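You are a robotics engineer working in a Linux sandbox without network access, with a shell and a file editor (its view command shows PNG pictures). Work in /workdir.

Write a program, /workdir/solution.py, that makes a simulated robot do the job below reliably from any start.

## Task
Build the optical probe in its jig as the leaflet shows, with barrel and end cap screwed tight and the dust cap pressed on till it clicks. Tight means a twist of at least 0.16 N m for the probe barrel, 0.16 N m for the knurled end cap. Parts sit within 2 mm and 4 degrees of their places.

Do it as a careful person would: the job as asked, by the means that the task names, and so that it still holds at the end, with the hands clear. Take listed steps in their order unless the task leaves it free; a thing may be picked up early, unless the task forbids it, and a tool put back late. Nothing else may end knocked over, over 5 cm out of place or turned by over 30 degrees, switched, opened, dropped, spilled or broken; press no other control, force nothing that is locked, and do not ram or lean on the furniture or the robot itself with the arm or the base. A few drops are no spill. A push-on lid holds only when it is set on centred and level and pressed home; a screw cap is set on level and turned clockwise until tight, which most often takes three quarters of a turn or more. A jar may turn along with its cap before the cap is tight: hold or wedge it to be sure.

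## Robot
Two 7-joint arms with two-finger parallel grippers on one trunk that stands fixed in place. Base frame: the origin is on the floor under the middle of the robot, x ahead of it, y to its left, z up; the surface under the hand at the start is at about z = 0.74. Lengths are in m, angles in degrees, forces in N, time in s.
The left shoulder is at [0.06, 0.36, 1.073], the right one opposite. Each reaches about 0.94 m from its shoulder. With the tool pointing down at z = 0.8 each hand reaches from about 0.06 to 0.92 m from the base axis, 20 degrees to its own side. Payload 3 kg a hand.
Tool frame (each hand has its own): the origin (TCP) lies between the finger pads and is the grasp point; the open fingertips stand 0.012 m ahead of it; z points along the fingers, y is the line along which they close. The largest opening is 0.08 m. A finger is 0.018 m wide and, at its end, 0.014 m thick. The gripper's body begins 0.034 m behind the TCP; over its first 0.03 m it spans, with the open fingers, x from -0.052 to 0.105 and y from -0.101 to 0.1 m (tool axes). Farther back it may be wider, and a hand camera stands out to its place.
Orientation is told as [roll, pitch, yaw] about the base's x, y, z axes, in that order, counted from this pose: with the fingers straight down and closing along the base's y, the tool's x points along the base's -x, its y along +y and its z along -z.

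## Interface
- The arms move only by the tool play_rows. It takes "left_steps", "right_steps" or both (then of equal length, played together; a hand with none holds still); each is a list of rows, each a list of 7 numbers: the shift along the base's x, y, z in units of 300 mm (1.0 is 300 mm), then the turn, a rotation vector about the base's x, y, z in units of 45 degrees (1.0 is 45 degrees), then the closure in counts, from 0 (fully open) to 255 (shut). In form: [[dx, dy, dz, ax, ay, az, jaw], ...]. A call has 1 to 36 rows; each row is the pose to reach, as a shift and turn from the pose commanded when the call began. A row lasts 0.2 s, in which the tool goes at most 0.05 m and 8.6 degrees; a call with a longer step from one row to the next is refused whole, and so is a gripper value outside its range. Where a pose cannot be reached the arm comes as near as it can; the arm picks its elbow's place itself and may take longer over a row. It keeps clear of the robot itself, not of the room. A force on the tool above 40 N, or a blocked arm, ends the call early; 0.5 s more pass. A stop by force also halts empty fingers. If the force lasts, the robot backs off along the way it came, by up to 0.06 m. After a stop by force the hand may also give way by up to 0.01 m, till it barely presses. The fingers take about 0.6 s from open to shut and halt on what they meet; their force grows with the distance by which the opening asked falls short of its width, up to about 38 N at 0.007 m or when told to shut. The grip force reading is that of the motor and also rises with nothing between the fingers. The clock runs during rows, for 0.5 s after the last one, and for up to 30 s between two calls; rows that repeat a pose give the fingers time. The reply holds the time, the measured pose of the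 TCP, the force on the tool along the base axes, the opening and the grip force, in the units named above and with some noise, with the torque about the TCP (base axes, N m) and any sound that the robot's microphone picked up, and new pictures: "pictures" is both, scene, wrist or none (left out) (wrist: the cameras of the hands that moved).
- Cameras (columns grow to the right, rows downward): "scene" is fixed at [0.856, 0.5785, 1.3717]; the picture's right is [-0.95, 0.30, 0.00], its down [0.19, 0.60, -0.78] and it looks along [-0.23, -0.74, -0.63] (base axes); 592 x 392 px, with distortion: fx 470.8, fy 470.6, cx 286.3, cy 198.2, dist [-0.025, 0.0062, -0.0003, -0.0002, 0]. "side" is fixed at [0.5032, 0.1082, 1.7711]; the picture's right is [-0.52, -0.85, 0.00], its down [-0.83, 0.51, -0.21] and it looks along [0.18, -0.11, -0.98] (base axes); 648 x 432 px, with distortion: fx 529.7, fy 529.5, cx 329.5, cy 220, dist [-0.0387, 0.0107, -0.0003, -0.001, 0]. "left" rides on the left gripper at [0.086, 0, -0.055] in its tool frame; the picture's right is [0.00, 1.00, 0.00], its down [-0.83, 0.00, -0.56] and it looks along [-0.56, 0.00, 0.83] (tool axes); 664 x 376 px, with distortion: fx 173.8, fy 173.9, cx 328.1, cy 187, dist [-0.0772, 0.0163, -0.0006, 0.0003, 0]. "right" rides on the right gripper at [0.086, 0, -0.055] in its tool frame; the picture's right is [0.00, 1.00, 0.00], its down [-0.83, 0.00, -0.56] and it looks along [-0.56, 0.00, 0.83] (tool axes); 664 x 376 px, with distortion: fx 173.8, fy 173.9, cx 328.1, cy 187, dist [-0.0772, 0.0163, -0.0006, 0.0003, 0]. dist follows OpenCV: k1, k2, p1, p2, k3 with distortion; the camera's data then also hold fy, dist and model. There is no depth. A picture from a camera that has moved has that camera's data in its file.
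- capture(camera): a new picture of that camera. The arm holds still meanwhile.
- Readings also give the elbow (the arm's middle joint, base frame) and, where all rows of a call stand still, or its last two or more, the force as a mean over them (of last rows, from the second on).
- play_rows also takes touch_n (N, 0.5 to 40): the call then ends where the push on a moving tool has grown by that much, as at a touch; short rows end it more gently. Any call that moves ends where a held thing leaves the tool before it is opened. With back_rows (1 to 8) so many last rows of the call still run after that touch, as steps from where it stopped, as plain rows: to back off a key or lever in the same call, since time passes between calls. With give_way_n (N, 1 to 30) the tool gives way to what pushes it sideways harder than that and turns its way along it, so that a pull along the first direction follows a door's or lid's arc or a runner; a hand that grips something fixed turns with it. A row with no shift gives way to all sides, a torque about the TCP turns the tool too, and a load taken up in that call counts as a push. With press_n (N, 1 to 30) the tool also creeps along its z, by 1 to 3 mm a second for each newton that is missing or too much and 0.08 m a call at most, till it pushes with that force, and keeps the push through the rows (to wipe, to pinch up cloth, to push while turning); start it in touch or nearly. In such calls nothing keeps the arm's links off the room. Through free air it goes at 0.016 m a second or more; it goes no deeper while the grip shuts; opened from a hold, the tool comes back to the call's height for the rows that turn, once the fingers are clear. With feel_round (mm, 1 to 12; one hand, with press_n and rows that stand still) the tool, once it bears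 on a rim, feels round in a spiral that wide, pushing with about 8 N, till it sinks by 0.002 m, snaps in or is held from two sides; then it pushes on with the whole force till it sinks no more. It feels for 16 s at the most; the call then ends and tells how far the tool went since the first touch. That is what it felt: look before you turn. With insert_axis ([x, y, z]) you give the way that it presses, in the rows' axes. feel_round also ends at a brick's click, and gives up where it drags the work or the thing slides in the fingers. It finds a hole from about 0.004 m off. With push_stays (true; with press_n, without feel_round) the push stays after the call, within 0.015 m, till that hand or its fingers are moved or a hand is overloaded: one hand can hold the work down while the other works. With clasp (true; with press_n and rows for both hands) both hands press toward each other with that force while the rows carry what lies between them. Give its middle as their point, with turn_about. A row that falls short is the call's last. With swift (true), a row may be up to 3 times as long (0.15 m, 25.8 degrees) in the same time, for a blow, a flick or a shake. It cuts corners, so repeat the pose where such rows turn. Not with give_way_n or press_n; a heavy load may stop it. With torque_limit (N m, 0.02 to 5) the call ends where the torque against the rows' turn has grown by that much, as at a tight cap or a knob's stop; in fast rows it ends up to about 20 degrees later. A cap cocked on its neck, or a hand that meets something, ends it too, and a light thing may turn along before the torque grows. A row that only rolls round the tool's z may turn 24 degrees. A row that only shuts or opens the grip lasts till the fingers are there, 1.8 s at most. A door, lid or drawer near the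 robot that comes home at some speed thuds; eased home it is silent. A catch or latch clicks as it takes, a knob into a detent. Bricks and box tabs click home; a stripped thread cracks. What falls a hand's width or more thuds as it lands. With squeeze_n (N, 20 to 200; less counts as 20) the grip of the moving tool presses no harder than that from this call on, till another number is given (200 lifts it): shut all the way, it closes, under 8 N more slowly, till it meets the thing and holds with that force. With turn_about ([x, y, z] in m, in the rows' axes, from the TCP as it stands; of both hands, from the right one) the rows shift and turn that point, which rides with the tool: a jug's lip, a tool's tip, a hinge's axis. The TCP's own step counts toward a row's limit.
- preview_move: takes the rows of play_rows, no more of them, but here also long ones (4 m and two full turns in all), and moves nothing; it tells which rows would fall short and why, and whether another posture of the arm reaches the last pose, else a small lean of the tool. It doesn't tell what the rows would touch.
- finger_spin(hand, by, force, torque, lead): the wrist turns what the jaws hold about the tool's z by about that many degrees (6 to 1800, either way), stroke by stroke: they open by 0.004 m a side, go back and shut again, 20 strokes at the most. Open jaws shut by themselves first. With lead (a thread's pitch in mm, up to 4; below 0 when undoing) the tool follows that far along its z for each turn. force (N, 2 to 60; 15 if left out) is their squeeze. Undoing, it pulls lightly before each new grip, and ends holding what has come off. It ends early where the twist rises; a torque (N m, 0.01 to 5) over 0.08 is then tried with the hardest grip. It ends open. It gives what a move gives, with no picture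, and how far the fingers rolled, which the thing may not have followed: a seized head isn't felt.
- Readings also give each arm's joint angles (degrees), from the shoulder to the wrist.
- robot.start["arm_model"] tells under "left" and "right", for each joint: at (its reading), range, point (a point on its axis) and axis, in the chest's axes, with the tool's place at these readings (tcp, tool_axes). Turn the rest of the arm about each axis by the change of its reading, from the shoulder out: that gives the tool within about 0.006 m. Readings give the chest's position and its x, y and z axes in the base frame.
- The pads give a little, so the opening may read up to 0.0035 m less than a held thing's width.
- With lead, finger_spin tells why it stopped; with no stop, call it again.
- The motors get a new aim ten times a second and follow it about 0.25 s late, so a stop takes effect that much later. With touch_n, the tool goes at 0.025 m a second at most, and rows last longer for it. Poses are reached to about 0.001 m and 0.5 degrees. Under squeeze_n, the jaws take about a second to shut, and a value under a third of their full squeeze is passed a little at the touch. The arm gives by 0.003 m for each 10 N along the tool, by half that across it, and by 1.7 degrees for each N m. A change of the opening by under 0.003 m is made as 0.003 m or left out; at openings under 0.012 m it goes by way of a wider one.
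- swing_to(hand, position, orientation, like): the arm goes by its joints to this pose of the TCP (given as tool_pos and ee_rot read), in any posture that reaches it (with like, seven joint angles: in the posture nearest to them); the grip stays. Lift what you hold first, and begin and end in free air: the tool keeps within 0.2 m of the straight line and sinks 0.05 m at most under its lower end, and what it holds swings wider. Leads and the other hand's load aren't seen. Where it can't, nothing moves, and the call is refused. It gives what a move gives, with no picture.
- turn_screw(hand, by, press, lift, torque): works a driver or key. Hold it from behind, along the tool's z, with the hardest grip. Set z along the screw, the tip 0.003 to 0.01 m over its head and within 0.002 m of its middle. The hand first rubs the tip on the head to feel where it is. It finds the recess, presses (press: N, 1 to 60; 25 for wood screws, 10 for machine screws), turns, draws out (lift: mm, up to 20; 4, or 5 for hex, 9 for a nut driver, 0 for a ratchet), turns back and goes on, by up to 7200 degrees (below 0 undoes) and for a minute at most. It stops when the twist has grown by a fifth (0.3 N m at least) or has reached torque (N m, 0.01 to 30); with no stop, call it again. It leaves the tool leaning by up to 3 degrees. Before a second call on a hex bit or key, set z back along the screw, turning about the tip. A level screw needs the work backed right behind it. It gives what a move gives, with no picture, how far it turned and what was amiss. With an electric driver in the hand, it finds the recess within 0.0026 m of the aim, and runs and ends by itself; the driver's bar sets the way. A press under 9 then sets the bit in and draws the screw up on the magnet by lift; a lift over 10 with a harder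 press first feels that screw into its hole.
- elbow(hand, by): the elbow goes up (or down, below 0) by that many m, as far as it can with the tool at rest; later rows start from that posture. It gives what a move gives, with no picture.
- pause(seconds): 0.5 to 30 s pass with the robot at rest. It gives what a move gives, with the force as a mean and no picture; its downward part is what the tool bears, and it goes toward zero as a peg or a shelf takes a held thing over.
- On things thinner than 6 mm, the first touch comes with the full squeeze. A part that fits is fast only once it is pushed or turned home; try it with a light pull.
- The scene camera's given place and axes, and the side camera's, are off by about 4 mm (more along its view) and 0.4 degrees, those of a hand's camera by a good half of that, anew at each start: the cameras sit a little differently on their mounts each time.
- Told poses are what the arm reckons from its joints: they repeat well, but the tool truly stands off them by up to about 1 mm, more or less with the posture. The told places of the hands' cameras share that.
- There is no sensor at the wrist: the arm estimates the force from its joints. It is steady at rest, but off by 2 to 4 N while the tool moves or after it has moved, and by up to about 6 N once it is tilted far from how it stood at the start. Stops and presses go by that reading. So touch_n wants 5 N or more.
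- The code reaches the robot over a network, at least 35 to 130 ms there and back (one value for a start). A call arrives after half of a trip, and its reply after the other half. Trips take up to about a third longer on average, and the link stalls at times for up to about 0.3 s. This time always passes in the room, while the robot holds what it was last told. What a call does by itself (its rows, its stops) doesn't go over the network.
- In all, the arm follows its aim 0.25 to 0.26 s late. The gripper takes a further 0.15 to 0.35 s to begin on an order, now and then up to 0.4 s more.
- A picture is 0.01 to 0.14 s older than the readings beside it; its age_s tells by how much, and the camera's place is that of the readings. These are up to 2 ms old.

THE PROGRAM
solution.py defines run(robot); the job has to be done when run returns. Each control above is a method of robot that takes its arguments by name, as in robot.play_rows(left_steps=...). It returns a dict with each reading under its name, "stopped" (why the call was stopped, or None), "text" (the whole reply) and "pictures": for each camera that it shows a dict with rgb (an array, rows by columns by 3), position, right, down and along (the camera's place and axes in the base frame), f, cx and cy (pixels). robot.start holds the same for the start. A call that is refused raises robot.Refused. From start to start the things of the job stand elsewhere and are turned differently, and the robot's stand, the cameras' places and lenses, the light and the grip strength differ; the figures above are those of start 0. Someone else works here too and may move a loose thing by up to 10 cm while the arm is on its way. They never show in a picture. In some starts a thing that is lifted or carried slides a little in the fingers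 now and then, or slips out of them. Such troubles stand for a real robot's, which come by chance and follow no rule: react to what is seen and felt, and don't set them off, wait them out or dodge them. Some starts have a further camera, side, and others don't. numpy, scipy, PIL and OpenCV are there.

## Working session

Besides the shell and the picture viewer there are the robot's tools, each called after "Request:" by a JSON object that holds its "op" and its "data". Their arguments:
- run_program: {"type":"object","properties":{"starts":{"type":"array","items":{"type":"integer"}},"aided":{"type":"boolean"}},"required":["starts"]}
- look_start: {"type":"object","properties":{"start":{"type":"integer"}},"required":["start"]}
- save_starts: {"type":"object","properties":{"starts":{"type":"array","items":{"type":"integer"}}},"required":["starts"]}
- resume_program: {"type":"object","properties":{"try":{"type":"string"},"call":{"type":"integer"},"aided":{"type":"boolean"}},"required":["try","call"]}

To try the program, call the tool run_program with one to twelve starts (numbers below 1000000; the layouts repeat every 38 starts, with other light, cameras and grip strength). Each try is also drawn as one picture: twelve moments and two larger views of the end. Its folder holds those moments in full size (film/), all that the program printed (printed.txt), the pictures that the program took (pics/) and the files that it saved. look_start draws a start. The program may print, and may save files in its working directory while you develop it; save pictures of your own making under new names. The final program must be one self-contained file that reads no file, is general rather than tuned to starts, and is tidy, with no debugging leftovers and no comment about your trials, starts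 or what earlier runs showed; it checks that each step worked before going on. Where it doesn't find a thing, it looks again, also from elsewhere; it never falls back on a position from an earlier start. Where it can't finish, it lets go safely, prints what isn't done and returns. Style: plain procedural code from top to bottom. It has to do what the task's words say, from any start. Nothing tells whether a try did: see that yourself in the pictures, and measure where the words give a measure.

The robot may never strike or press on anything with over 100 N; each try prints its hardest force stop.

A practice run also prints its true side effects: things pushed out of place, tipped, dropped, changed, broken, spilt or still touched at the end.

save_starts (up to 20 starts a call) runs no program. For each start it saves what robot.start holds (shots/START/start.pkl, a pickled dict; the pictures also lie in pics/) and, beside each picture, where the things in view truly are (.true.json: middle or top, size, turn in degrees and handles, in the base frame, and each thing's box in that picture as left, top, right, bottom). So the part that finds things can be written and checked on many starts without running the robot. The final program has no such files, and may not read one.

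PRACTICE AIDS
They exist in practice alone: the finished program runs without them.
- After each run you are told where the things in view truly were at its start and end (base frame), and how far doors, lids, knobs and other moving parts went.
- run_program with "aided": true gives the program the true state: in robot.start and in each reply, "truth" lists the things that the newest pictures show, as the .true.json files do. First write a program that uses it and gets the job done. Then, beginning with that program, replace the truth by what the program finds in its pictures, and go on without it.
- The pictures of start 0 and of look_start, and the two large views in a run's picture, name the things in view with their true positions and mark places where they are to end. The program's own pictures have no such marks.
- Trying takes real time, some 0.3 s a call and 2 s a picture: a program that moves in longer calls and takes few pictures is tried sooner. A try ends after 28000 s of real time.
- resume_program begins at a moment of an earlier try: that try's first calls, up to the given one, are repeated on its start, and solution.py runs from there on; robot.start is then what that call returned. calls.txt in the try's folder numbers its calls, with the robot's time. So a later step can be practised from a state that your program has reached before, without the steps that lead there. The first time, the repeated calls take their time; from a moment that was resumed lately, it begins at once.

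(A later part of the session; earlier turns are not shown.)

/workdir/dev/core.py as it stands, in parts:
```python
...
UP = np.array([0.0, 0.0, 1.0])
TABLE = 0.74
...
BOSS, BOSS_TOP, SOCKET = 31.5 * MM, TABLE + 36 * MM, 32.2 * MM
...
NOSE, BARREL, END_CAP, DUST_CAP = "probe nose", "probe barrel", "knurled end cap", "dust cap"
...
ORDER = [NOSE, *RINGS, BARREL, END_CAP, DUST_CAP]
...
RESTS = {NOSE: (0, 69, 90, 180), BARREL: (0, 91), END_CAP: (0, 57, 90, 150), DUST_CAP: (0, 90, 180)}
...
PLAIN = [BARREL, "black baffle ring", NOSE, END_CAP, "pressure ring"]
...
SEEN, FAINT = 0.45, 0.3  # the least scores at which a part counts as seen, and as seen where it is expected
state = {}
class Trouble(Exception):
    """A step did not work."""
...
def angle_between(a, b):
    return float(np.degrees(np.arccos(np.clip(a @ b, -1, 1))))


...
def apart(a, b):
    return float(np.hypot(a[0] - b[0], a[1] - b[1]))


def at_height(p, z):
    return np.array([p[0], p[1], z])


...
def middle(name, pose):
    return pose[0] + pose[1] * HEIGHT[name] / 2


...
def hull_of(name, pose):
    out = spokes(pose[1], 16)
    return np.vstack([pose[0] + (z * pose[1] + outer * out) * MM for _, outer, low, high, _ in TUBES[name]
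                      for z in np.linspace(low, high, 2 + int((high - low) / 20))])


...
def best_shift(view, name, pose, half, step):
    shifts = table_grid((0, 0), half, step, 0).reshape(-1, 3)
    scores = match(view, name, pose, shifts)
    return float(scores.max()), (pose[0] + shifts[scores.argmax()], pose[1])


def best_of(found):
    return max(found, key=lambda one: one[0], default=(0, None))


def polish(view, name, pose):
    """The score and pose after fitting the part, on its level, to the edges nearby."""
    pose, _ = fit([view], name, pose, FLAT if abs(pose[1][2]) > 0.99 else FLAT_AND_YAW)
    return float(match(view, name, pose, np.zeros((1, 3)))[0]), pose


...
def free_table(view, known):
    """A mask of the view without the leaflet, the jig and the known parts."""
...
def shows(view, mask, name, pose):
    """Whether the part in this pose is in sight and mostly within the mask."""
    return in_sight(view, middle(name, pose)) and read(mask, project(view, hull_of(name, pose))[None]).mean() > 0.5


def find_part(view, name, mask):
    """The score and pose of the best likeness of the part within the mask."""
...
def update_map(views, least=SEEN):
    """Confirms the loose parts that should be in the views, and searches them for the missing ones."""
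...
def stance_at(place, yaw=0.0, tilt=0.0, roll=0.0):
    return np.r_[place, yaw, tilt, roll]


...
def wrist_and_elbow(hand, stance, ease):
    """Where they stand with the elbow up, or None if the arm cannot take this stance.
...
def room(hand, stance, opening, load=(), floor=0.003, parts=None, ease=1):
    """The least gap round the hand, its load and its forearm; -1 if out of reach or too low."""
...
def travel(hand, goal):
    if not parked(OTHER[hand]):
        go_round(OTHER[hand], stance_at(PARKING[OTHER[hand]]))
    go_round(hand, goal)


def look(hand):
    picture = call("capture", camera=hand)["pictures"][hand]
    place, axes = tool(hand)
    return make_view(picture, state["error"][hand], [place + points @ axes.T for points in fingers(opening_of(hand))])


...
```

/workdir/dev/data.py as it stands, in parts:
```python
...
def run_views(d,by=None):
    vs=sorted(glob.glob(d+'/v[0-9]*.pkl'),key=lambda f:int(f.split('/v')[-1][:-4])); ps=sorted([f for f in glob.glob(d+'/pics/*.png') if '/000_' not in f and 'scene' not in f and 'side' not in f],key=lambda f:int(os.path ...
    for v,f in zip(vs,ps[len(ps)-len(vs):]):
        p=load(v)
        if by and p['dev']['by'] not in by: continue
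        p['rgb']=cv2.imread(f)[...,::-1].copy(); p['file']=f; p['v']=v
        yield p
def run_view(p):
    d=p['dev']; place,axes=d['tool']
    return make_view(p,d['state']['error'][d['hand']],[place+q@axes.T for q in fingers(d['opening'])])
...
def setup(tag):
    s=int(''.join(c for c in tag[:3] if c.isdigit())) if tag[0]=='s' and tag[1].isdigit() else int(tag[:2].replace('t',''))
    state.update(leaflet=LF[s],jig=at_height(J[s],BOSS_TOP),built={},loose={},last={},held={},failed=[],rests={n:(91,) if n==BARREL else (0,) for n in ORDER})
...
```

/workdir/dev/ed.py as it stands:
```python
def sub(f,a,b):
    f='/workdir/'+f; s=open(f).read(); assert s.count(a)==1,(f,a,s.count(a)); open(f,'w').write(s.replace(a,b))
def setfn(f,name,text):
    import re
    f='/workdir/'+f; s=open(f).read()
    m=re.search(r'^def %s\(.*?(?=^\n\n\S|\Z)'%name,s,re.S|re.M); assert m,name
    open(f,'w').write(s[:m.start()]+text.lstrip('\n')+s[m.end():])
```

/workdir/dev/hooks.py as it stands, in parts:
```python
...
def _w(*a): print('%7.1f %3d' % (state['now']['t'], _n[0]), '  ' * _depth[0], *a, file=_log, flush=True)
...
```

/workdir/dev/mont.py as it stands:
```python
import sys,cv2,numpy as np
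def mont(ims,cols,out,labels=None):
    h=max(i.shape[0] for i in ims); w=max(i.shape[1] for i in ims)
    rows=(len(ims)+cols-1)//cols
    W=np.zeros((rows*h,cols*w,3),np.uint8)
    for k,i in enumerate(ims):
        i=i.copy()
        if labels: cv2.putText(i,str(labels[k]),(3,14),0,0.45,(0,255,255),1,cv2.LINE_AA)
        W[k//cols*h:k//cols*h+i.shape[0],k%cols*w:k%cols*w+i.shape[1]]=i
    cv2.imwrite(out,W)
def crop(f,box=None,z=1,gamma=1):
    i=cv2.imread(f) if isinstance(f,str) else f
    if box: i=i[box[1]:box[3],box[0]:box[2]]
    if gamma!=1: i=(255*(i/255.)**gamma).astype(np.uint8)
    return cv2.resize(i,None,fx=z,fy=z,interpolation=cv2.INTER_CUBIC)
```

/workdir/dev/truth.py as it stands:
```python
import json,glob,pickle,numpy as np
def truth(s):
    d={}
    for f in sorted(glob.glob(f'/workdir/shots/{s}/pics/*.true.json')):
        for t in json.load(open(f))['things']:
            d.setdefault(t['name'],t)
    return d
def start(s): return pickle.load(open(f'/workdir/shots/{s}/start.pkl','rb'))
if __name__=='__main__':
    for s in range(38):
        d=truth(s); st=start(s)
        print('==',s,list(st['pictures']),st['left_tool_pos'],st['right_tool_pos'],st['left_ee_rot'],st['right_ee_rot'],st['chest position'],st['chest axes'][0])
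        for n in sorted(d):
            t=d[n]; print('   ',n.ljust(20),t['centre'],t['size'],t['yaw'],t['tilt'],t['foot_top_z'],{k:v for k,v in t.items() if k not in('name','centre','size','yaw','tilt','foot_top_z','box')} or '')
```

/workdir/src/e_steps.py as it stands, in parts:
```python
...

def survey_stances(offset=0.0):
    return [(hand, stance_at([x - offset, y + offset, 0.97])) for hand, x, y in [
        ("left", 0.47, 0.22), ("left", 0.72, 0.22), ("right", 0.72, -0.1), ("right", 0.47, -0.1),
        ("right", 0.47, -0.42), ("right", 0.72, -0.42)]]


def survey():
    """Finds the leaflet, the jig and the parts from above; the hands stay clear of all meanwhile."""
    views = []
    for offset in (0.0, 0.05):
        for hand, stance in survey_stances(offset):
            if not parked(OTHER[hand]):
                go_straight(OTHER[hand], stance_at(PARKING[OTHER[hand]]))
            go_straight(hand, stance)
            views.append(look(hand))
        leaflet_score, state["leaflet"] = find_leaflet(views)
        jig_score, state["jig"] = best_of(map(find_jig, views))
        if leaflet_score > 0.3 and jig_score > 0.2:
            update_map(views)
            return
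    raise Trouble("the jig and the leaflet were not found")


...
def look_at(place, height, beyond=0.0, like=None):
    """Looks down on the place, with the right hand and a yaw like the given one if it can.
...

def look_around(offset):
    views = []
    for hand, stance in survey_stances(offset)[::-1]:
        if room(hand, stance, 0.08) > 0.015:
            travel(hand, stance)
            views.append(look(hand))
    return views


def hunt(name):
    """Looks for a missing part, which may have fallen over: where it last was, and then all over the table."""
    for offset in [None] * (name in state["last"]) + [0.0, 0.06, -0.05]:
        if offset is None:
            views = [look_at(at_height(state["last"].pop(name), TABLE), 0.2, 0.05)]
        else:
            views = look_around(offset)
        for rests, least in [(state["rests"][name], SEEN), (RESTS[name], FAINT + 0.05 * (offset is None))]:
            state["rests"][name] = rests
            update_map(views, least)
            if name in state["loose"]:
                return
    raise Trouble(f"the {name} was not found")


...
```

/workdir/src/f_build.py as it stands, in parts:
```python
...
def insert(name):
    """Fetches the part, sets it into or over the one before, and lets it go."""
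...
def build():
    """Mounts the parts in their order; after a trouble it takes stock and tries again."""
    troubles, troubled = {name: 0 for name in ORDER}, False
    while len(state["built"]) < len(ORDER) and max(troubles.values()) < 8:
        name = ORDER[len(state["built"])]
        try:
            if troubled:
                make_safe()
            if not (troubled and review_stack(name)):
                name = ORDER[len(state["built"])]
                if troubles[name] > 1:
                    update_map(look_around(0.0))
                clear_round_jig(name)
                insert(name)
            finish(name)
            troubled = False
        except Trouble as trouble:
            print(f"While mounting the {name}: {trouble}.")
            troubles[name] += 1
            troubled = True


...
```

View /tmp/leaf.png

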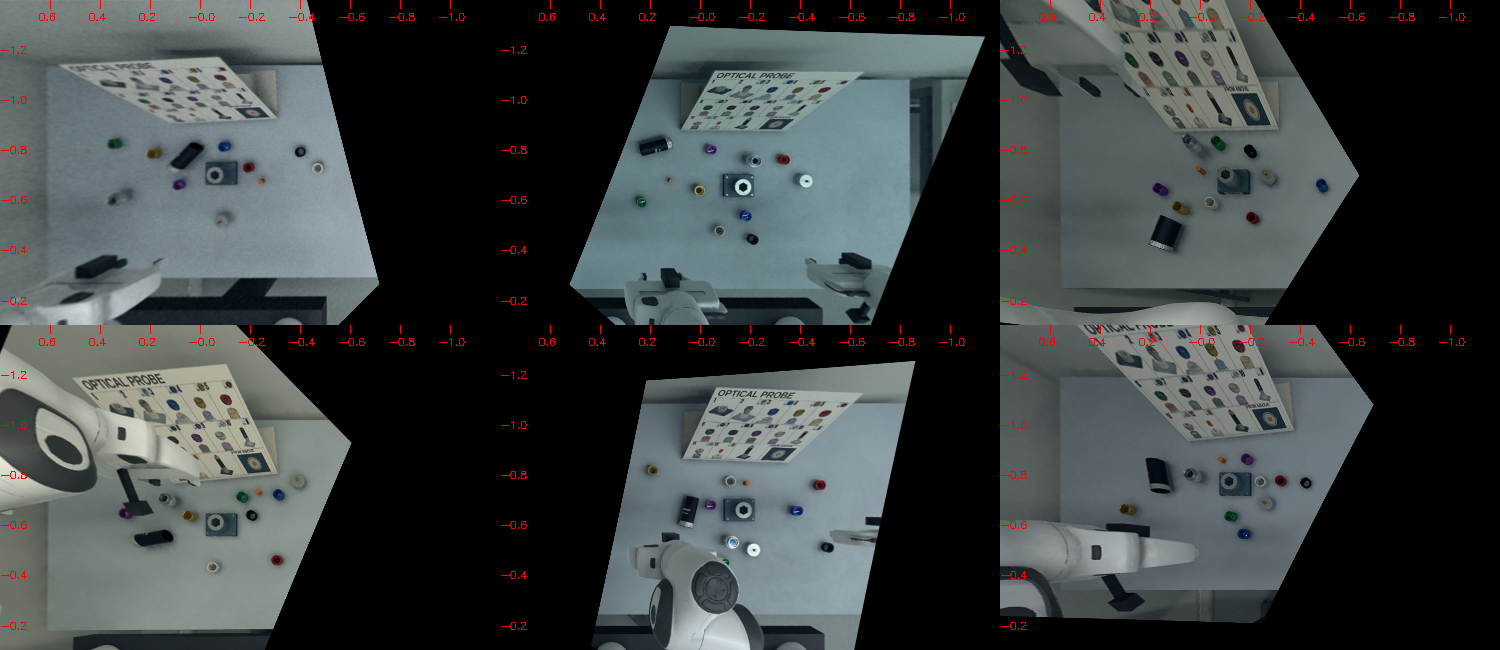

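```bash
cd /workdir && grep -n -A14 "slipped" runs/037_start21/log.txt | cut -c1-170 | head -30; grep -c "locate" runs/037_start21/log.txt; cat runs/037_start21/printed.txt; cat runs/035_start18/printed.txt; cat dev/dry.py | head -80
```

```text
15:   95.8  38        TROUBLE the probe nose slipped out of the fingers
16-   95.8  38  make_safe
17-   95.8  38  review_stack probe nose
18-   95.8  38    feel_top probe nose 8 0.05
19-  102.3  41      press 8 25
20-  108.0  42        -> None [0.6099 -0.1019 0.7885 0.1 0 0] F[-5.7, -0.9, 8.3] o=0.0299
21-  109.4  43      -> -0.0245 
22-  109.4  43    -> False 
23-  109.4  43  insert probe nose
24-  109.4  43    fetch probe nose
25-  109.4  43      locate probe nose
26-  109.4  43        hunt probe nose
27-  122.7  47        -> ([0.6108 0.0134 0.74] [0 0 1]) truth err [-0.2 -1.6  0.5] tilt 0/0
28-  122.7  47      take right probe nose [0.6108 0.0134 0.779 4.134 0 0]
29-  137.2  55        -> None grasp ([0.0001 -0 0.0397] [0 0 -1]) o=0.0484
--
239:  802.5 369      TROUBLE the knurled end cap slipped out of the fingers
240-  802.5 369  make_safe
241-  802.5 369  review_stack knurled end cap
242-  802.5 369    feel_top knurled end cap 8 0.05
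243-  808.7 372      press 8 25
244-  814.3 373        -> None [0.6107 -0.1011 0.9226 -0.1005 -0.3 -0.1] F[-4.4, 0.1, 8.2] o=0.0299
245-  815.6 374      -> -0.0134 
246-  815.6 374    -> False 
247-  815.6 374  insert knurled end cap
248-  815.6 374    fetch knurled end cap
249-  815.6 374      locate knurled end cap
250-  815.6 374        hunt knurled end cap
251-  925.9 414            elbow left [-0.1012, 0.4198, 1.351] [0.3305 0.3799 1.33 -0.3002 0.1 0.1]
252-  933.2 418          TROUBLE the knurled end cap was not found
21
While mounting the probe nose: the probe nose slipped out of the fingers.
While mounting the knurled end cap: the knurled end cap slipped out of the fingers.
While mounting the knurled end cap: the knurled end cap was not found.
While mounting the knurled end cap: the knurled end cap was not found.
While mounting the knurled end cap: the knurled end cap was not found.
While mounting the knurled end cap: the knurled end cap was not found.
While mounting the knurled end cap: the knurled end cap was not found.
While mounting the knurled end cap: the knurled end cap was not found.
While mounting the knurled end cap: the knurled end cap was not found.
Not done: knurled end cap, dust cap.
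While mounting the probe nose: the spacer tube slipped out of the fingers.
While mounting the probe nose: the knurled end cap slipped out of the fingers.
While mounting the spacer tube: the left hand did not get there (stopped in row 21 (left hand): the force on the tool passed its limit at 54 N (the readings are from after the stop); the commanded pose is now the measured one).
While mounting the red aperture stop: the red aperture stop slipped out of the fingers.
While mounting the red aperture stop: the red aperture stop was not found.
While mounting the red aperture stop: the red aperture stop was not found.
While mounting the red aperture stop: the red aperture stop was not found.
While mounting the red aperture stop: the red aperture stop was not found.
While mounting the red aperture stop: the red aperture stop was not found.
While mounting the red aperture stop: the red aperture stop was not found.
While mounting the red aperture stop: the red aperture stop was not found.
Not done: red aperture stop, green lens cell, black baffle ring, purple filter cell, pressure ring, probe barrel, knurled end cap, dust cap.
import sys,time; sys.path.insert(0,'/workdir/dev')
from data import *
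import core
def dry(s,shake=None,verbose=False):
    T=truth(s); log=[]
    setup('s%d'%s); state['jig']=np.array([round((J[s][0]-.01)*20)/20+.01,round(J[s][1]*20)/20,BOSS_TOP])
    now={}
    for h in SIDE: now.update({h+'_tool_pos':PARKING[h].copy(),h+'_ee_rot':np.zeros(3),h+'_opening':0.08})
    core.keep_elbow_up=lambda h:None
    state.update(now=now,failed=[],yaw={h:0 for h in SIDE},jaw={h:0 for h in SIDE},error={h:np.zeros(6) for h in SIDE})
    for n in ORDER:
        t=T[n]; state['loose'][n]=resting(n,t['centre'],leaning(t['yaw'],91) if n==BARREL else UP)
    rng=np.random.default_rng(shake)
    def call(control,**a):
        for h in SIDE:
            if h+'_steps' in a:
                r=np.array(a[h+'_steps'][-1]); now[h+'_tool_pos']=now[h+'_tool_pos']+r[:3]*.3
                now[h+'_ee_rot']=(Rotation.from_rotvec(r[3:6]*45,degrees=True)*Rotation.from_euler('xyz',now[h+'_ee_rot'],degrees=True)).as_euler('xyz',degrees=True)
                now[h+'_opening']=0.08*(1-r[6]/255) if r[6]<255 else WIDTH[state['cur']]-.001
        return {'stopped':None}
    core.call=call; core.look=lambda h:{'place':tool(h)[0]+0.1*UP}; core.update_map=lambda v,*a:None; core.best_shift=lambda v,n,p,*a:(1,p); core.seen_in_hand=lambda h,v,g:g
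    def take(h,n,st):
        state['cur']=n; _take(h,n,st); log.append('%s:%s%.0f/%.0f'%(n[:8],h[0],st[3],st[4]))
    def put_down(h,st):
        n=state['held'][h]; travel(h,raised(st,0.012)); shift(h,-0.012*UP); pose=held_pose(h)
        tilt = min(RESTS[n], key=lambda tilt: abs(tilt - angle_between(pose[1], UP)) - 30 * (tilt == 0))
        let_go(h, hull_of(n, pose)[:, 2].max() + 0.03 - tool(h)[0][2]); state['loose'][n]=resting(n, middle(n, pose), leaning(bearing(pose[1]), tilt))
        log[-1]+='>(%.2f %.2f %.0f/%.0f %d)'%(st[0],st[1],st[3],st[4],tilt)
    core.take=take; core.put_down=put_down; core.search=lambda v,n,pl,t:(1,state['loose'][n])
    try:
        for n in ORDER:
            clear_round_jig(n)
            if shake is not None and rng.random()<0.3:
                for _ in range(100):
                    d=rng.uniform(0.03,0.1)*heading(rng.uniform(0,360)); pose=(state['loose'][n][0]+d,state['loose'][n][1])
                    if distances(hull_of(n,pose),{k:v for k,v in {**state['loose'],**state['built']}.items() if k!=n}).min()>0.012 and 0.36<middle(n,pose)[0]<0.9:
                        state['loose'][n]=pose; log.append('[%s moved to %.2f %.2f]'%(n[:8],*middle(n,pose)[:2])); break
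            fetch(n); log.pop()
            bring_over(n,0,0.012); shift('right',-(0.012+SINK[n]*MM)*UP); let_go('right',0.03)
            pose=(seat_of(n),UP); look_at(top_of(n,pose),0.1); state['built'][n]=pose
        go_round('right',stance_at(PARKING['right']))
    except Trouble as t: log.append('FAIL at %s: %s'%(n,t)); log.append('| at %s axis %.0f leaf %s'%(middle(n,state['loose'][n])[:2],bearing(state['loose'][n][1]),np.array(state['leaflet'])) if n in state['loose'] else str(stance_of('right')))
    return log
_take=core.take
if __name__=='__main__':
    for s in (range(38) if sys.argv[1]=='all' else map(int,sys.argv[1].split(','))):
        t=time.time(); l=dry(s,int(sys.argv[2])+s if len(sys.argv)>2 else None); print(s,state['jig'][:2],'%.0fs'%(time.time()-t),*l,flush=True)
```

```bash
cd /workdir && python3 - <<'P'
import sys; sys.path.insert(0,'dev')
from ed import *
sub('src/e_steps.py','''def survey_stances(offset=0.0):
    return [(hand, stance_at([x - offset, y + offset, 0.97])) for hand, x, y in [
        ("left", 0.47, 0.22), ("left", 0.72, 0.22), ("right", 0.72, -0.1), ("right", 0.47, -0.1),
        ("right", 0.47, -0.42), ("right", 0.72, -0.42)]]
''','''# Rounds of views, as hand, x and y: over the middle of the table, and along its edges.
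MIDDLE = [("left", 0.47, 0.22), ("left", 0.72, 0.22), ("right", 0.72, -0.1), ("right", 0.47, -0.1),
          ("right", 0.47, -0.42), ("right", 0.72, -0.42)]
EDGES = [("right", 0.68, -0.68), ("right", 0.5, -0.7), ("right", 0.32, -0.68), ("right", 0.34, -0.38),
         ("right", 0.32, -0.08), ("left", 0.34, 0.26)]


def stances_over(places, offset):
    return [(hand, stance_at([x - offset, y + offset, 0.97])) for hand, x, y in places]
''')
sub('src/e_steps.py','in survey_stances(offset):','in stances_over(MIDDLE, offset):')
setfn('src/e_steps.py','look_around','''def look_around(places, offset=0.0):
    views = []
    for hand, stance in stances_over(places, offset)[::-1]:
        if room(hand, stance, 0.08) > 0.015:
            travel(hand, stance)
            views.append(look(hand))
    return views


def search_rounds(name):
    """Views of where the part last was and then of all the table, with the least score that counts in them."""
    if name in state["last"]:
        yield [look_at(at_height(state["last"].pop(name), TABLE), 0.2, 0.05)], FAINT + 0.05
    for places, offset in [(MIDDLE, 0.0), (EDGES, 0.0), (MIDDLE, 0.06), (MIDDLE, -0.05)]:
        yield look_around(places, offset), FAINT
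''')
setfn('src/e_steps.py','hunt','''def hunt(name):
    """Looks for a missing part, first as it last rested and then in any way in which it can have fallen."""
    for views, faintest in search_rounds(name):
        for rests, least in [(state["rests"][name], SEEN), (RESTS[name], faintest)]:
            state["rests"][name] = rests
            update_map(views, least)
            if name in state["loose"]:
                return
    raise Trouble(f"the {name} was not found")
''')
sub('src/f_build.py','look_around(0.0)','look_around(MIDDLE)')
P
cat dev/build.sh; cat dev/data.py | head -30; sed -i 's/; core.seen_in_hand=lambda h,v,g:g//' dev/dry.py; dev/build.sh; python3 - <<'P'
import sys; sys.path.insert(0,'/workdir/dev')
from data import *
setup('s5'); state['jig']=np.array([.66,-.15,BOSS_TOP])
for h,s in stances_over(EDGES,0): print(h,s,room(h,s,.08),wrist_and_elbow(h,s,1))
P
```

```text
#!/bin/bash
cd /workdir; cat src/[a-y]_*.py > dev/core.py
if [ "$1" = final ]; then cp dev/core.py solution.py; else cat dev/core.py dev/hooks.py "$@" > solution.py; fi
python3 -m py_compile solution.py && rm -rf __pycache__
import sys,glob,pickle,os; sys.path.insert(0,'/workdir/dev')
import core
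from core import *
from truth import truth,start
np.set_printoptions(suppress=True,precision=3,linewidth=170)
def load(f): return pickle.load(open(f,'rb'))
def true_pose(t):
    n=t['name']; axis=leaning(t['yaw'],t['tilt']) if t['tilt']>3 else UP
    if t['tilt']<=3: return np.array([*t['centre'][:2],t['foot_top_z'][0]]),UP
    return np.array(t['centre'])-axis*HEIGHT[n]/2,axis
def tool_from(p):
    ax=np.column_stack([p['right'],p['down'],p['along']])
    C=np.array([[0,1,0],[-0.829,0,-0.559],[-0.559,0,0.829]]).T
    R=ax@C.T; return np.array(p['position'])-R@CAMERA,R
def view_of(p,err=np.zeros(6),opening=0.08):
    place,axes=tool_from(p)
    return make_view(p,err,[place+q@axes.T for q in fingers(opening)])
def run_views(d,by=None):
    vs=sorted(glob.glob(d+'/v[0-9]*.pkl'),key=lambda f:int(f.split('/v')[-1][:-4])); ps=sorted([f for f in glob.glob(d+'/pics/*.png') if '/000_' not in f and 'scene' not in f and 'side' not in f],key=lambda f:int(os.path.basename(f).split('_')[0]))
    for v,f in zip(vs,ps[len(ps)-len(vs):]):
        p=load(v)
        if by and p['dev']['by'] not in by: continue
        p['rgb']=cv2.imread(f)[...,::-1].copy(); p['file']=f; p['v']=v
        yield p
def run_view(p):
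    d=p['dev']; place,axes=d['tool']
    return make_view(p,d['state']['error'][d['hand']],[place+q@axes.T for q in fingers(d['opening'])])
def samples():
    for s in range(38):
        st=start(s); T=truth(s)
right [ 0.68 -0.68  0.97  0.    0.    0.  ] 0.27225956283258246 (array([ 0.602, -0.64 ,  1.177]), array([ 0.27 , -0.468,  1.299]))
right [ 0.5  -0.7   0.97  0.    0.    0.  ] 0.4128817215477264 (array([ 0.43 , -0.646,  1.177]), array([ 0.161, -0.438,  1.374]))
right [ 0.32 -0.68  0.97  0.    0.    0.  ] 0.5195093839383462 (array([ 0.265, -0.612,  1.177]), array([ 0.06 , -0.361,  1.4  ]))
right [ 0.34 -0.38  0.97  0.    0.    0.  ] -1.0 None
right [ 0.32 -0.08  0.97  0.    0.    0.  ] 0.3507932463389181 (array([ 0.26 , -0.144,  1.177]), array([ 0.039, -0.382,  1.399]))
left [0.34 0.26 0.97 0.   0.   0.  ] -1.0 None
```

```bash
cd /workdir && python3 - <<'P'
import sys; sys.path.insert(0,'dev')
from ed import *
sub('src/e_steps.py','''("right", 0.34, -0.38),
         ("right", 0.32, -0.08), ("left", 0.34, 0.26)]''','''("right", 0.37, -0.38),
         ("right", 0.32, -0.08), ("left", 0.35, 0.22)]''')
P
cat > dev/edges.py <<'P'

def measure_jig(): pass
def build():
    state['rests'] = dict(RESTS)
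    gone = {n: state['loose'][n] for n in ORDER}
    views = look_around(EDGES)
    _w('views', len(views))
    for n in ORDER:
        _w(n, [(round(s, 2), middle(n, p).round(2)) for s, p in (find_part(v, n, free_table(v, gone)) for v in views) if s > 0.2])
P
dev/build.sh dev/edges.py
```

```text
(no output)
```

Request:
{"op": "run_program", "data": {"starts": [5,20], "aided": true}}

```text
start 5: the program ran to its end; ended at 95 s after 30 calls; force stops 0; side effects: none; picture: runs/039_start5/film.png
truly, at the start (base frame, m): probe nose middle [0.762, -0.193, 0.764], turned -114.0 degrees; blue lens cell middle [0.541, -0.175, 0.751], turned -26.0 degrees; spacer tube middle [0.644, 0.013, 0.753], turned -132.0 degrees; red aperture stop middle [0.764, -0.328, 0.749], turned 120.0 degrees; green lens cell middle [0.595, 0.24, 0.75], turned 42.0 degrees; black baffle ring middle [0.447, -0.203, 0.749], turned -37.0 degrees; purple filter cell middle [0.804, -0.038, 0.749], turned 125.0 degrees; pressure ring middle [0.483, -0.069, 0.749], turned 141.0 degrees; probe barrel middle [0.817, 0.186, 0.765], turned 104.0 degrees; knurled end cap middle [0.681, -0.408, 0.757], turned 77.0 degrees; dust cap middle [0.681, 0.123, 0.75], turned -37.0 degrees
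truly, at the end (base frame, m): probe nose middle [0.762, -0.193, 0.764], turned -114.0 degrees; blue lens cell middle [0.541, -0.175, 0.751], turned -26.0 degrees; spacer tube middle [0.644, 0.013, 0.753], turned -132.0 degrees; red aperture stop middle [0.764, -0.328, 0.749], turned 120.0 degrees; green lens cell middle [0.595, 0.24, 0.75], turned 42.0 degrees; black baffle ring middle [0.447, -0.203, 0.749], turned -37.0 degrees; purple filter cell middle [0.804, -0.038, 0.749], turned 125.0 degrees; pressure ring middle [0.483, -0.069, 0.749], turned 141.0 degrees; probe barrel middle [0.817, 0.186, 0.765], turned 104.0 degrees; knurled end cap middle [0.681, -0.408, 0.757], turned 77.0 degrees; dust cap middle [0.681, 0.123, 0.75], turned -37.0 degrees
Not done: probe nose, blue lens cell, spacer tube, red aperture stop, green lens cell, black baffle ring, purple filter cell, pressure ring, probe barrel, knurled end cap, dust cap.

start 20: the program ran to its end; ended at 97 s after 30 calls; force stops 0; side effects: none; picture: runs/039_start20/film.png
truly, at the start (base frame, m): probe nose middle [0.699, 0.089, 0.764], turned -97.0 degrees; blue lens cell middle [0.727, -0.332, 0.751], turned -9.0 degrees; spacer tube middle [0.641, 0.017, 0.753], turned 60.0 degrees; red aperture stop middle [0.466, -0.323, 0.749], turned 86.0 degrees; green lens cell middle [0.718, -0.187, 0.75], turned 80.0 degrees; black baffle ring middle [0.645, -0.224, 0.749], turned 72.0 degrees; purple filter cell middle [0.654, 0.274, 0.749], turned 43.0 degrees; pressure ring middle [0.439, -0.073, 0.749], turned -54.0 degrees; probe barrel middle [0.551, 0.155, 0.765], turned -80.0 degrees; knurled end cap middle [0.78, -0.41, 0.757], turned 60.0 degrees; dust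 cap middle [0.74, -0.25, 0.75], turned -117.0 degrees; probe leaflet middle [0.893, -0.108, 0.873], turned -85.0 degrees
truly, at the end (base frame, m): probe nose middle [0.699, 0.089, 0.764], turned -97.0 degrees; blue lens cell middle [0.727, -0.332, 0.751], turned -9.0 degrees; spacer tube middle [0.641, 0.017, 0.753], turned 60.0 degrees; red aperture stop middle [0.466, -0.323, 0.749], turned 86.0 degrees; green lens cell middle [0.718, -0.187, 0.75], turned 80.0 degrees; black baffle ring middle [0.645, -0.224, 0.749], turned 72.0 degrees; purple filter cell middle [0.654, 0.274, 0.749], turned 43.0 degrees; pressure ring middle [0.439, -0.073, 0.749], turned -54.0 degrees; probe barrel middle [0.551, 0.155, 0.765], turned -80.0 degrees; knurled end cap middle [0.78, -0.41, 0.757], turned 60.0 degrees; dust cap middle [0.74, -0.25, 0.75], turned -117.0 degrees
Not done: probe nose, blue lens cell, spacer tube, red aperture stop, green lens cell, black baffle ring, purple filter cell, pressure ring, probe barrel, knurled end cap, dust cap.
```

```bash
cd /workdir && for s in 5 20; do tail -16 runs/039_start$s/log.txt | cut -c1-200; done; python3 - <<'P'
import glob,cv2,numpy as np
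t=[]
for s in (5,20):
    f=sorted(glob.glob(f'runs/039_start{s}/pics/*.png'))[-6:]
    t+=[cv2.resize(cv2.imread(x),None,fx=.7,fy=.7) for x in f]
cv2.imwrite('/tmp/leaf.png',np.vstack([np.hstack(t[i:i+3]) for i in range(0,12,3)]))
P
```

```text
    0.0   0  survey
   23.1  14    -> None prob:3 lens:3 spac:3 aper:3 lens:3 baff:1 filt:3 pres:2 prob:2 end:0 dust:3
   61.1  28  views 6
   61.1  28  probe nose [(0.45, array([0.22, 0.24, 0.76])), (0.34, array([0.24, 0.08, 0.76])), (0.23, array([ 0.25, -0.2 ,  0.76])), (0.36, array([ 0.5 , -0.81,  0.76])), (0.42, array([ 0.67, -0.81,  
   61.1  28  blue lens cell []
   61.1  28  spacer tube []
   61.1  28  red aperture stop []
   61.1  28  green lens cell []
   61.1  28  black baffle ring []
   61.1  28  purple filter cell []
   61.1  28  pressure ring [(0.57, array([0.24, 0.23, 0.76])), (0.4, array([ 0.21, -0.1 ,  0.76])), (0.43, array([ 0.24, -0.2 ,  0.76])), (0.47, array([ 0.34, -0.87,  0.76])), (0.63, array([ 0.41, -0.
   61.1  28  probe barrel [(0.24, array([ 0.41, -0.87,  0.77])), (0.28, array([ 0.45, -0.87,  0.8 ]))]
   61.1  28  knurled end cap [(0.33, array([0.22, 0.32, 0.77])), (0.29, array([0.21, 0.13, 0.77])), (0.34, array([ 0.44, -0.86,  0.77])), (0.31, array([ 0.57, -0.87,  0.76])), (0.29, array([ 0.7 , -0.
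   61.1  28  dust cap []
   61.1  28  make_safe
   92.3  29  make_safe
    0.0   0  survey
   24.3  14    -> None prob:4 lens:2 spac:2 aper:2 lens:1 baff:2 filt:5 pres:3 prob:4 end:3 dust:2
   63.1  28  views 6
   63.1  28  probe nose [(0.37, array([ 0.2 , -0.26,  0.76])), (0.47, array([ 0.28, -0.93,  0.76])), (0.5, array([ 0.61, -0.76,  0.76])), (0.39, array([ 0.75, -0.83,  0.76]))]
   63.1  28  blue lens cell []
   63.1  28  spacer tube []
   63.1  28  red aperture stop []
   63.1  28  green lens cell []
   63.1  28  black baffle ring [(0.25, array([ 0.41, -0.83,  0.76]))]
   63.1  28  purple filter cell []
   63.1  28  pressure ring [(0.22, array([0.51, 0.1 , 0.76])), (0.35, array([0.19, 0.16, 0.76])), (0.48, array([ 0.36, -0.9 ,  0.76])), (0.6, array([ 0.41, -0.91,  0.76])), (0.37, array([ 0.74, -0.79,
   63.1  28  probe barrel [(0.27, array([ 0.3 , -0.82,  0.8 ])), (0.29, array([ 0.42, -0.82,  0.8 ])), (0.28, array([ 0.69, -0.85,  0.77]))]
   63.1  28  knurled end cap [(0.35, array([ 0.44, -0.82,  0.76])), (0.33, array([ 0.56, -0.82,  0.76])), (0.35, array([ 0.7 , -0.82,  0.76]))]
   63.1  28  dust cap []
   63.1  28  make_safe
   94.4  29  make_safe
```

View /tmp/leaf.png

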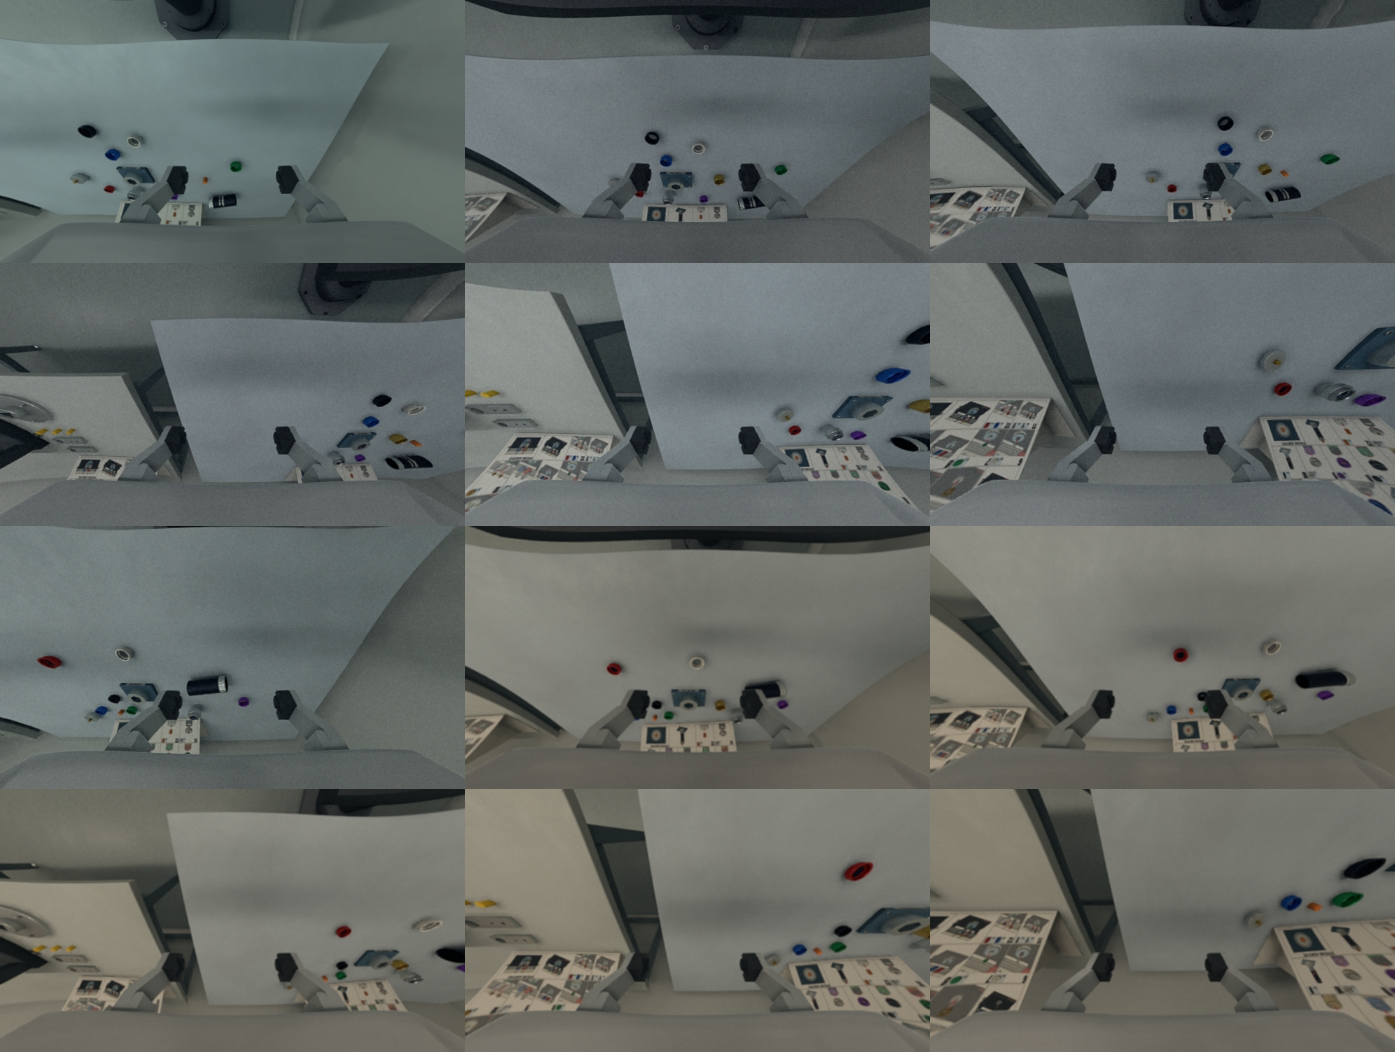

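```bash
cd /workdir && cat > dev/phantom.py <<'P'
import sys; sys.path.insert(0,'/workdir/dev')
from data import *
for d in sys.argv[1:]:
    P=[]
    for p in run_views(d):
        P.append(p)
        if p['dev']['by']=='measure_jig': break
    st=P[-1]['dev']['state']; state.clear(); state.update(st); state['rests']=dict(RESTS)
    views=[run_view(p) for p in P[:6]]
    out=[]
    for n in PLAIN:
        f=[find_part(v,n,free_table(v,st['loose'])) for v in views]
        s,p=best_of(f)
        if s>0.25: out.append('%s %.2f %s t%.0f'%(n.split()[-2][:5]+n.split()[-1][:3],s,middle(n,p)[:2].round(2),angle_between(p[1],UP)))
    print(d[5:],*out,flush=True)
P
export OMP_NUM_THREADS=1 OPENBLAS_NUM_THREADS=1; (python3 dev/phantom.py runs/037_* > /tmp/p1.txt 2>&1 & python3 dev/phantom.py runs/035_* > /tmp/p2.txt 2>&1; wait); cat /tmp/p1.txt /tmp/p2.txt
```

```text
Still running in the background as job /tmp/bash_jobs.1000/84d892ec6c4e (pid 8210).
```

```bash
cat /tmp/p1.txt /tmp/p2.txt | cut -c1-260
```

```text
037_start18 probenos 0.39 [ 0.68 -0.13] t90 pressrin 0.42 [0.6  0.05] t57
037_start21 probenos 0.31 [0.62 0.04] t180 endcap 0.32 [0.62 0.05] t150 pressrin 0.47 [ 0.67 -0.06] t90
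037_start22 probenos 0.34 [0.64 0.16] t90 endcap 0.27 [ 0.55 -0.2 ] t150 pressrin 0.43 [0.62 0.19] t90
037_start23 pressrin 0.32 [0.7  0.05] t90
037_start24 pressrin 0.28 [ 0.51 -0.01] t57
037_start25 probenos 0.26 [0.83 0.08] t90 endcap 0.34 [ 0.72 -0.29] t150 pressrin 0.36 [ 0.71 -0.  ] t90
037_start26 probenos 0.28 [0.61 0.12] t69 pressrin 0.32 [0.69 0.1 ] t90
037_start27 probenos 0.30 [0.65 0.12] t69 pressrin 0.35 [ 0.69 -0.36] t90
037_start28 probenos 0.30 [ 0.36 -0.72] t180 pressrin 0.59 [ 0.37 -0.72] t90
037_start30 probenos 0.25 [ 0.64 -0.15] t69 endcap 0.30 [ 0.6  -0.19] t150 pressrin 0.42 [ 0.66 -0.21] t90
037_start31 probenos 0.40 [ 0.72 -0.14] t90 endcap 0.25 [ 0.55 -0.28] t150 pressrin 0.36 [ 0.69 -0.21] t90
037_start32 bafflrin 0.28 [0.48 0.44] t57 probenos 0.26 [ 0.71 -0.15] t69 pressrin 0.35 [ 0.87 -0.25] t57
035_start10 pressrin 0.38 [ 0.66 -0.27] t90
035_start11 probenos 0.32 [ 0.64 -0.06] t90 endcap 0.25 [0.77 0.02] t150 pressrin 0.37 [ 0.63 -0.08] t90
035_start13 endcap 0.27 [0.57 0.17] t150 pressrin 0.33 [0.61 0.18] t57
035_start15 endcap 0.30 [0.8  0.03] t150 pressrin 0.32 [0.68 0.03] t90
035_start17 probenos 0.25 [0.73 0.17] t69 endcap 0.33 [0.5  0.08] t150 pressrin 0.34 [0.6  0.14] t90
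035_start18 bafflrin 0.28 [0.59 0.02] t57 probenos 0.25 [0.89 0.06] t90 pressrin 0.40 [0.6  0.05] t57
035_start19 probenos 0.26 [ 0.35 -0.31] t69 endcap 0.25 [0.61 0.03] t150 pressrin 0.30 [ 0.84 -0.2 ] t57
035_start20 probenos 0.26 [0.7  0.12] t69 pressrin 0.55 [0.6  0.12] t90
035_start52 probenos 0.27 [0.35 0.22] t69
035_start67 probenos 0.27 [0.92 0.14] t90 pressrin 0.36 [0.91 0.13] t57
035_start8 probenos 0.31 [ 0.65 -0.01] t90 endcap 0.30 [ 0.63 -0.01] t90 pressrin 0.42 [ 0.63 -0.02] t90
035_start9 endcap 0.30 [ 0.53 -0.33] t150 pressrin 0.30 [0.79 0.16] t57
```

```bash
cd /workdir && python3 - <<'P'
import sys; sys.path.insert(0,'dev')
from ed import *
sub('src/e_steps.py','''# Rounds of views, as hand, x and y: over the middle of the table, and along its edges.
MIDDLE = [("left", 0.47, 0.22), ("left", 0.72, 0.22), ("right", 0.72, -0.1), ("right", 0.47, -0.1),
          ("right", 0.47, -0.42), ("right", 0.72, -0.42)]
EDGES = [("right", 0.68, -0.68), ("right", 0.5, -0.7), ("right", 0.32, -0.68), ("right", 0.37, -0.38),
         ("right", 0.32, -0.08), ("left", 0.35, 0.22)]


def stances_over(places, offset):
    return [(hand, stance_at([x - offset, y + offset, 0.97])) for hand, x, y in places]
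''','''def survey_stances(offset):
    return [(hand, stance_at([x - offset, y + offset, 0.97])) for hand, x, y in [
        ("left", 0.47, 0.22), ("left", 0.72, 0.22), ("right", 0.72, -0.1), ("right", 0.47, -0.1),
        ("right", 0.47, -0.42), ("right", 0.72, -0.42)]]
''')
sub('src/e_steps.py','in stances_over(MIDDLE, offset):','in survey_stances(offset):')
sub('src/e_steps.py','def look_around(places, offset=0.0):','def look_around(offset):')
sub('src/e_steps.py','in stances_over(places, offset)[::-1]','in survey_stances(offset)[::-1]')
sub('src/e_steps.py','''    for places, offset in [(MIDDLE, 0.0), (EDGES, 0.0), (MIDDLE, 0.06), (MIDDLE, -0.05)]:
        yield look_around(places, offset), FAINT''','''    for offset in (0.0, 0.06, -0.05):
        yield look_around(offset), FAINT''')
sub('src/f_build.py','look_around(MIDDLE)','look_around(0.0)')
P
cat > dev/edges.py <<'P'

def build():
    gone = dict(state['loose'])
    views = look_around(0.0)
    for n in ('pressure ring', NOSE, END_CAP):
        state['rests'][n] = RESTS[n]
        found = sorted((find_part(v, n, free_table(v, gone)) for v in views), key=lambda f: -f[0])
        for s, p in found[:2]:
            if s < 0.3: continue
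            try:
                hull = hull_of(n, p); place = at_height(middle(n, p), hull[:, 2].max())
                view = look_at(place, 0.11, max(0, max(apart(point, place) for point in hull) - 0.03))
            except Trouble as t:
                _w('no look', t); continue
            s2, p2 = polish(view, n, best_shift(view, n, p, 0.008, 0.001)[1])
            s3, p3 = find_part(view, n, free_table(view, gone))
            _w('PH', n, '%.2f' % s, middle(n, p).round(2), 'close %.2f shows %s  search %.2f' % (s2, shows(view, free_table(view, gone), n, p), s3))
P
dev/build.sh dev/edges.py
```

```text
(no output)
```

Request:
{"op": "run_program", "data": {"starts": [20,21,22,28]}}

```text
start 20: the program ran to its end; ended at 121 s after 44 calls; force stops 0; side effects: none; picture: runs/040_start20/film.png
truly, at the start (base frame, m): probe nose middle [0.699, 0.089, 0.764], turned -97.0 degrees; blue lens cell middle [0.727, -0.332, 0.751], turned -9.0 degrees; spacer tube middle [0.641, 0.017, 0.753], turned 60.0 degrees; red aperture stop middle [0.466, -0.323, 0.749], turned 86.0 degrees; green lens cell middle [0.718, -0.187, 0.75], turned 80.0 degrees; black baffle ring middle [0.645, -0.224, 0.749], turned 72.0 degrees; purple filter cell middle [0.654, 0.274, 0.749], turned 43.0 degrees; pressure ring middle [0.439, -0.073, 0.749], turned -54.0 degrees; probe barrel middle [0.551, 0.155, 0.765], turned -80.0 degrees; knurled end cap middle [0.78, -0.41, 0.757], turned 60.0 degrees; dust cap middle [0.74, -0.25, 0.75], turned -117.0 degrees; probe leaflet middle [0.893, -0.108, 0.873], turned -85.0 degrees
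truly, at the end (base frame, m): probe nose middle [0.699, 0.089, 0.764], turned -97.0 degrees; blue lens cell middle [0.727, -0.332, 0.751], turned -9.0 degrees; spacer tube middle [0.641, 0.017, 0.753], turned 60.0 degrees; red aperture stop middle [0.466, -0.323, 0.749], turned 86.0 degrees; green lens cell middle [0.718, -0.187, 0.75], turned 80.0 degrees; black baffle ring middle [0.645, -0.224, 0.749], turned 72.0 degrees; purple filter cell middle [0.654, 0.274, 0.749], turned 43.0 degrees; pressure ring middle [0.439, -0.073, 0.749], turned -54.0 degrees; probe barrel middle [0.551, 0.155, 0.765], turned -80.0 degrees; knurled end cap middle [0.78, -0.41, 0.757], turned 60.0 degrees; dust cap middle [0.74, -0.25, 0.75], turned -117.0 degrees
Not done: probe nose, blue lens cell, spacer tube, red aperture stop, green lens cell, black baffle ring, purple filter cell, pressure ring, probe barrel, knurled end cap, dust cap.

start 21: the program ran to its end; ended at 183 s after 55 calls; force stops 0; side effects: none; picture: runs/040_start21/film.png
truly, at the start (base frame, m): probe nose middle [0.61, 0.018, 0.764], turned 121.0 degrees; blue lens cell middle [0.756, -0.38, 0.751], turned -174.0 degrees; spacer tube middle [0.752, 0.2, 0.753], turned 3.0 degrees; red aperture stop middle [0.442, -0.478, 0.749], turned 61.0 degrees; green lens cell middle [0.368, -0.006, 0.75], turned 131.0 degrees; black baffle ring middle [0.57, -0.337, 0.749], turned -130.0 degrees; purple filter cell middle [0.464, -0.105, 0.749], turned 138.0 degrees; pressure ring middle [0.491, -0.225, 0.749], turned -153.0 degrees; probe barrel middle [0.397, 0.136, 0.765], turned 97.0 degrees; knurled end cap middle [0.736, -0.018, 0.757], turned -11.0 degrees; dust cap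 middle [0.667, -0.223, 0.75], turned 118.0 degrees
truly, at the end (base frame, m): probe nose middle [0.61, 0.018, 0.764], turned 121.0 degrees; blue lens cell middle [0.756, -0.38, 0.751], turned -174.0 degrees; spacer tube middle [0.752, 0.2, 0.753], turned 3.0 degrees; red aperture stop middle [0.442, -0.478, 0.749], turned 61.0 degrees; green lens cell middle [0.368, -0.006, 0.75], turned 131.0 degrees; black baffle ring middle [0.57, -0.337, 0.749], turned -130.0 degrees; purple filter cell middle [0.464, -0.105, 0.749], turned 138.0 degrees; pressure ring middle [0.491, -0.225, 0.749], turned -153.0 degrees; probe barrel middle [0.397, 0.136, 0.765], turned 97.0 degrees; knurled end cap middle [0.736, -0.018, 0.757], turned -11.0 degrees; dust cap middle [0.667, -0.223, 0.75], turned 118.0 degrees
Not done: probe nose, blue lens cell, spacer tube, red aperture stop, green lens cell, black baffle ring, purple filter cell, pressure ring, probe barrel, knurled end cap, dust cap.

start 22: the program ran to its end; ended at 151 s after 49 calls; force stops 0; side effects: none; picture: runs/040_start22/film.png
truly, at the start (base frame, m): probe nose middle [0.565, -0.234, 0.764], turned 119.0 degrees; blue lens cell middle [0.494, -0.064, 0.751], turned -74.0 degrees; spacer tube middle [0.788, -0.038, 0.753], turned 169.0 degrees; red aperture stop middle [0.478, -0.26, 0.749], turned -21.0 degrees; green lens cell middle [0.564, -0.069, 0.75], turned -150.0 degrees; black baffle ring middle [0.601, -0.362, 0.749], turned -93.0 degrees; purple filter cell middle [0.735, 0.223, 0.749], turned -149.0 degrees; pressure ring middle [0.494, -0.148, 0.749], turned 161.0 degrees; probe barrel middle [0.591, 0.115, 0.765], turned 82.0 degrees; knurled end cap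 middle [0.693, -0.281, 0.757], turned 17.0 degrees; dust cap middle [0.588, -0.012, 0.75], turned -23.0 degrees
truly, at the end (base frame, m): probe nose middle [0.565, -0.234, 0.764], turned 119.0 degrees; blue lens cell middle [0.494, -0.064, 0.751], turned -74.0 degrees; spacer tube middle [0.788, -0.038, 0.753], turned 169.0 degrees; red aperture stop middle [0.478, -0.26, 0.749], turned -21.0 degrees; green lens cell middle [0.564, -0.069, 0.75], turned -150.0 degrees; black baffle ring middle [0.601, -0.362, 0.749], turned -93.0 degrees; purple filter cell middle [0.735, 0.223, 0.749], turned -149.0 degrees; pressure ring middle [0.494, -0.148, 0.749], turned 161.0 degrees; probe barrel middle [0.591, 0.115, 0.765], turned 82.0 degrees; knurled end cap middle [0.693, -0.281, 0.757], turned 17.0 degrees; dust cap middle [0.588, -0.012, 0.75], turned -23.0 degrees
Not done: probe nose, blue lens cell, spacer tube, red aperture stop, green lens cell, black baffle ring, purple filter cell, pressure ring, probe barrel, knurled end cap, dust cap.

start 28: the program ran to its end; ended at 199 s after 55 calls; force stops 0; side effects: none; picture: runs/040_start28/film.png
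truly, at the start (base frame, m): probe nose middle [0.744, 0.167, 0.764], turned -127.0 degrees; blue lens cell middle [0.532, -0.138, 0.751], turned 13.0 degrees; spacer tube middle [0.51, 0.097, 0.753], turned 34.0 degrees; red aperture stop middle [0.607, -0.203, 0.749], turned -59.0 degrees; green lens cell middle [0.446, -0.061, 0.75], turned -123.0 degrees; black baffle ring middle [0.73, -0.19, 0.749], turned -21.0 degrees; purple filter cell middle [0.615, 0.143, 0.749], turned 0.0 degrees; pressure ring middle [0.742, 0.038, 0.749], turned -71.0 degrees; probe barrel middle [0.584, 0.245, 0.765], turned 147.0 degrees; knurled end cap middle [0.617, -0.132, 0.757], turned 83.0 degrees; dust cap middle [0.707, -0.305, 0.75], turned 175.0 degrees
truly, at the end (base frame, m): probe nose middle [0.744, 0.167, 0.764], turned -127.0 degrees; blue lens cell middle [0.532, -0.138, 0.751], turned 13.0 degrees; spacer tube middle [0.51, 0.097, 0.753], turned 34.0 degrees; red aperture stop middle [0.607, -0.203, 0.749], turned -59.0 degrees; green lens cell middle [0.446, -0.061, 0.75], turned -123.0 degrees; black baffle ring middle [0.73, -0.19, 0.749], turned -21.0 degrees; purple filter cell middle [0.615, 0.143, 0.749], turned 0.0 degrees; pressure ring middle [0.742, 0.038, 0.749], turned -71.0 degrees; probe barrel middle [0.584, 0.245, 0.765], turned 147.0 degrees; knurled end cap middle [0.617, -0.132, 0.757], turned 83.0 degrees; dust cap middle [0.707, -0.305, 0.75], turned 175.0 degrees
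Not done: probe nose, blue lens cell, spacer tube, red aperture stop, green lens cell, black baffle ring, purple filter cell, pressure ring, probe barrel, knurled end cap, dust cap.
```

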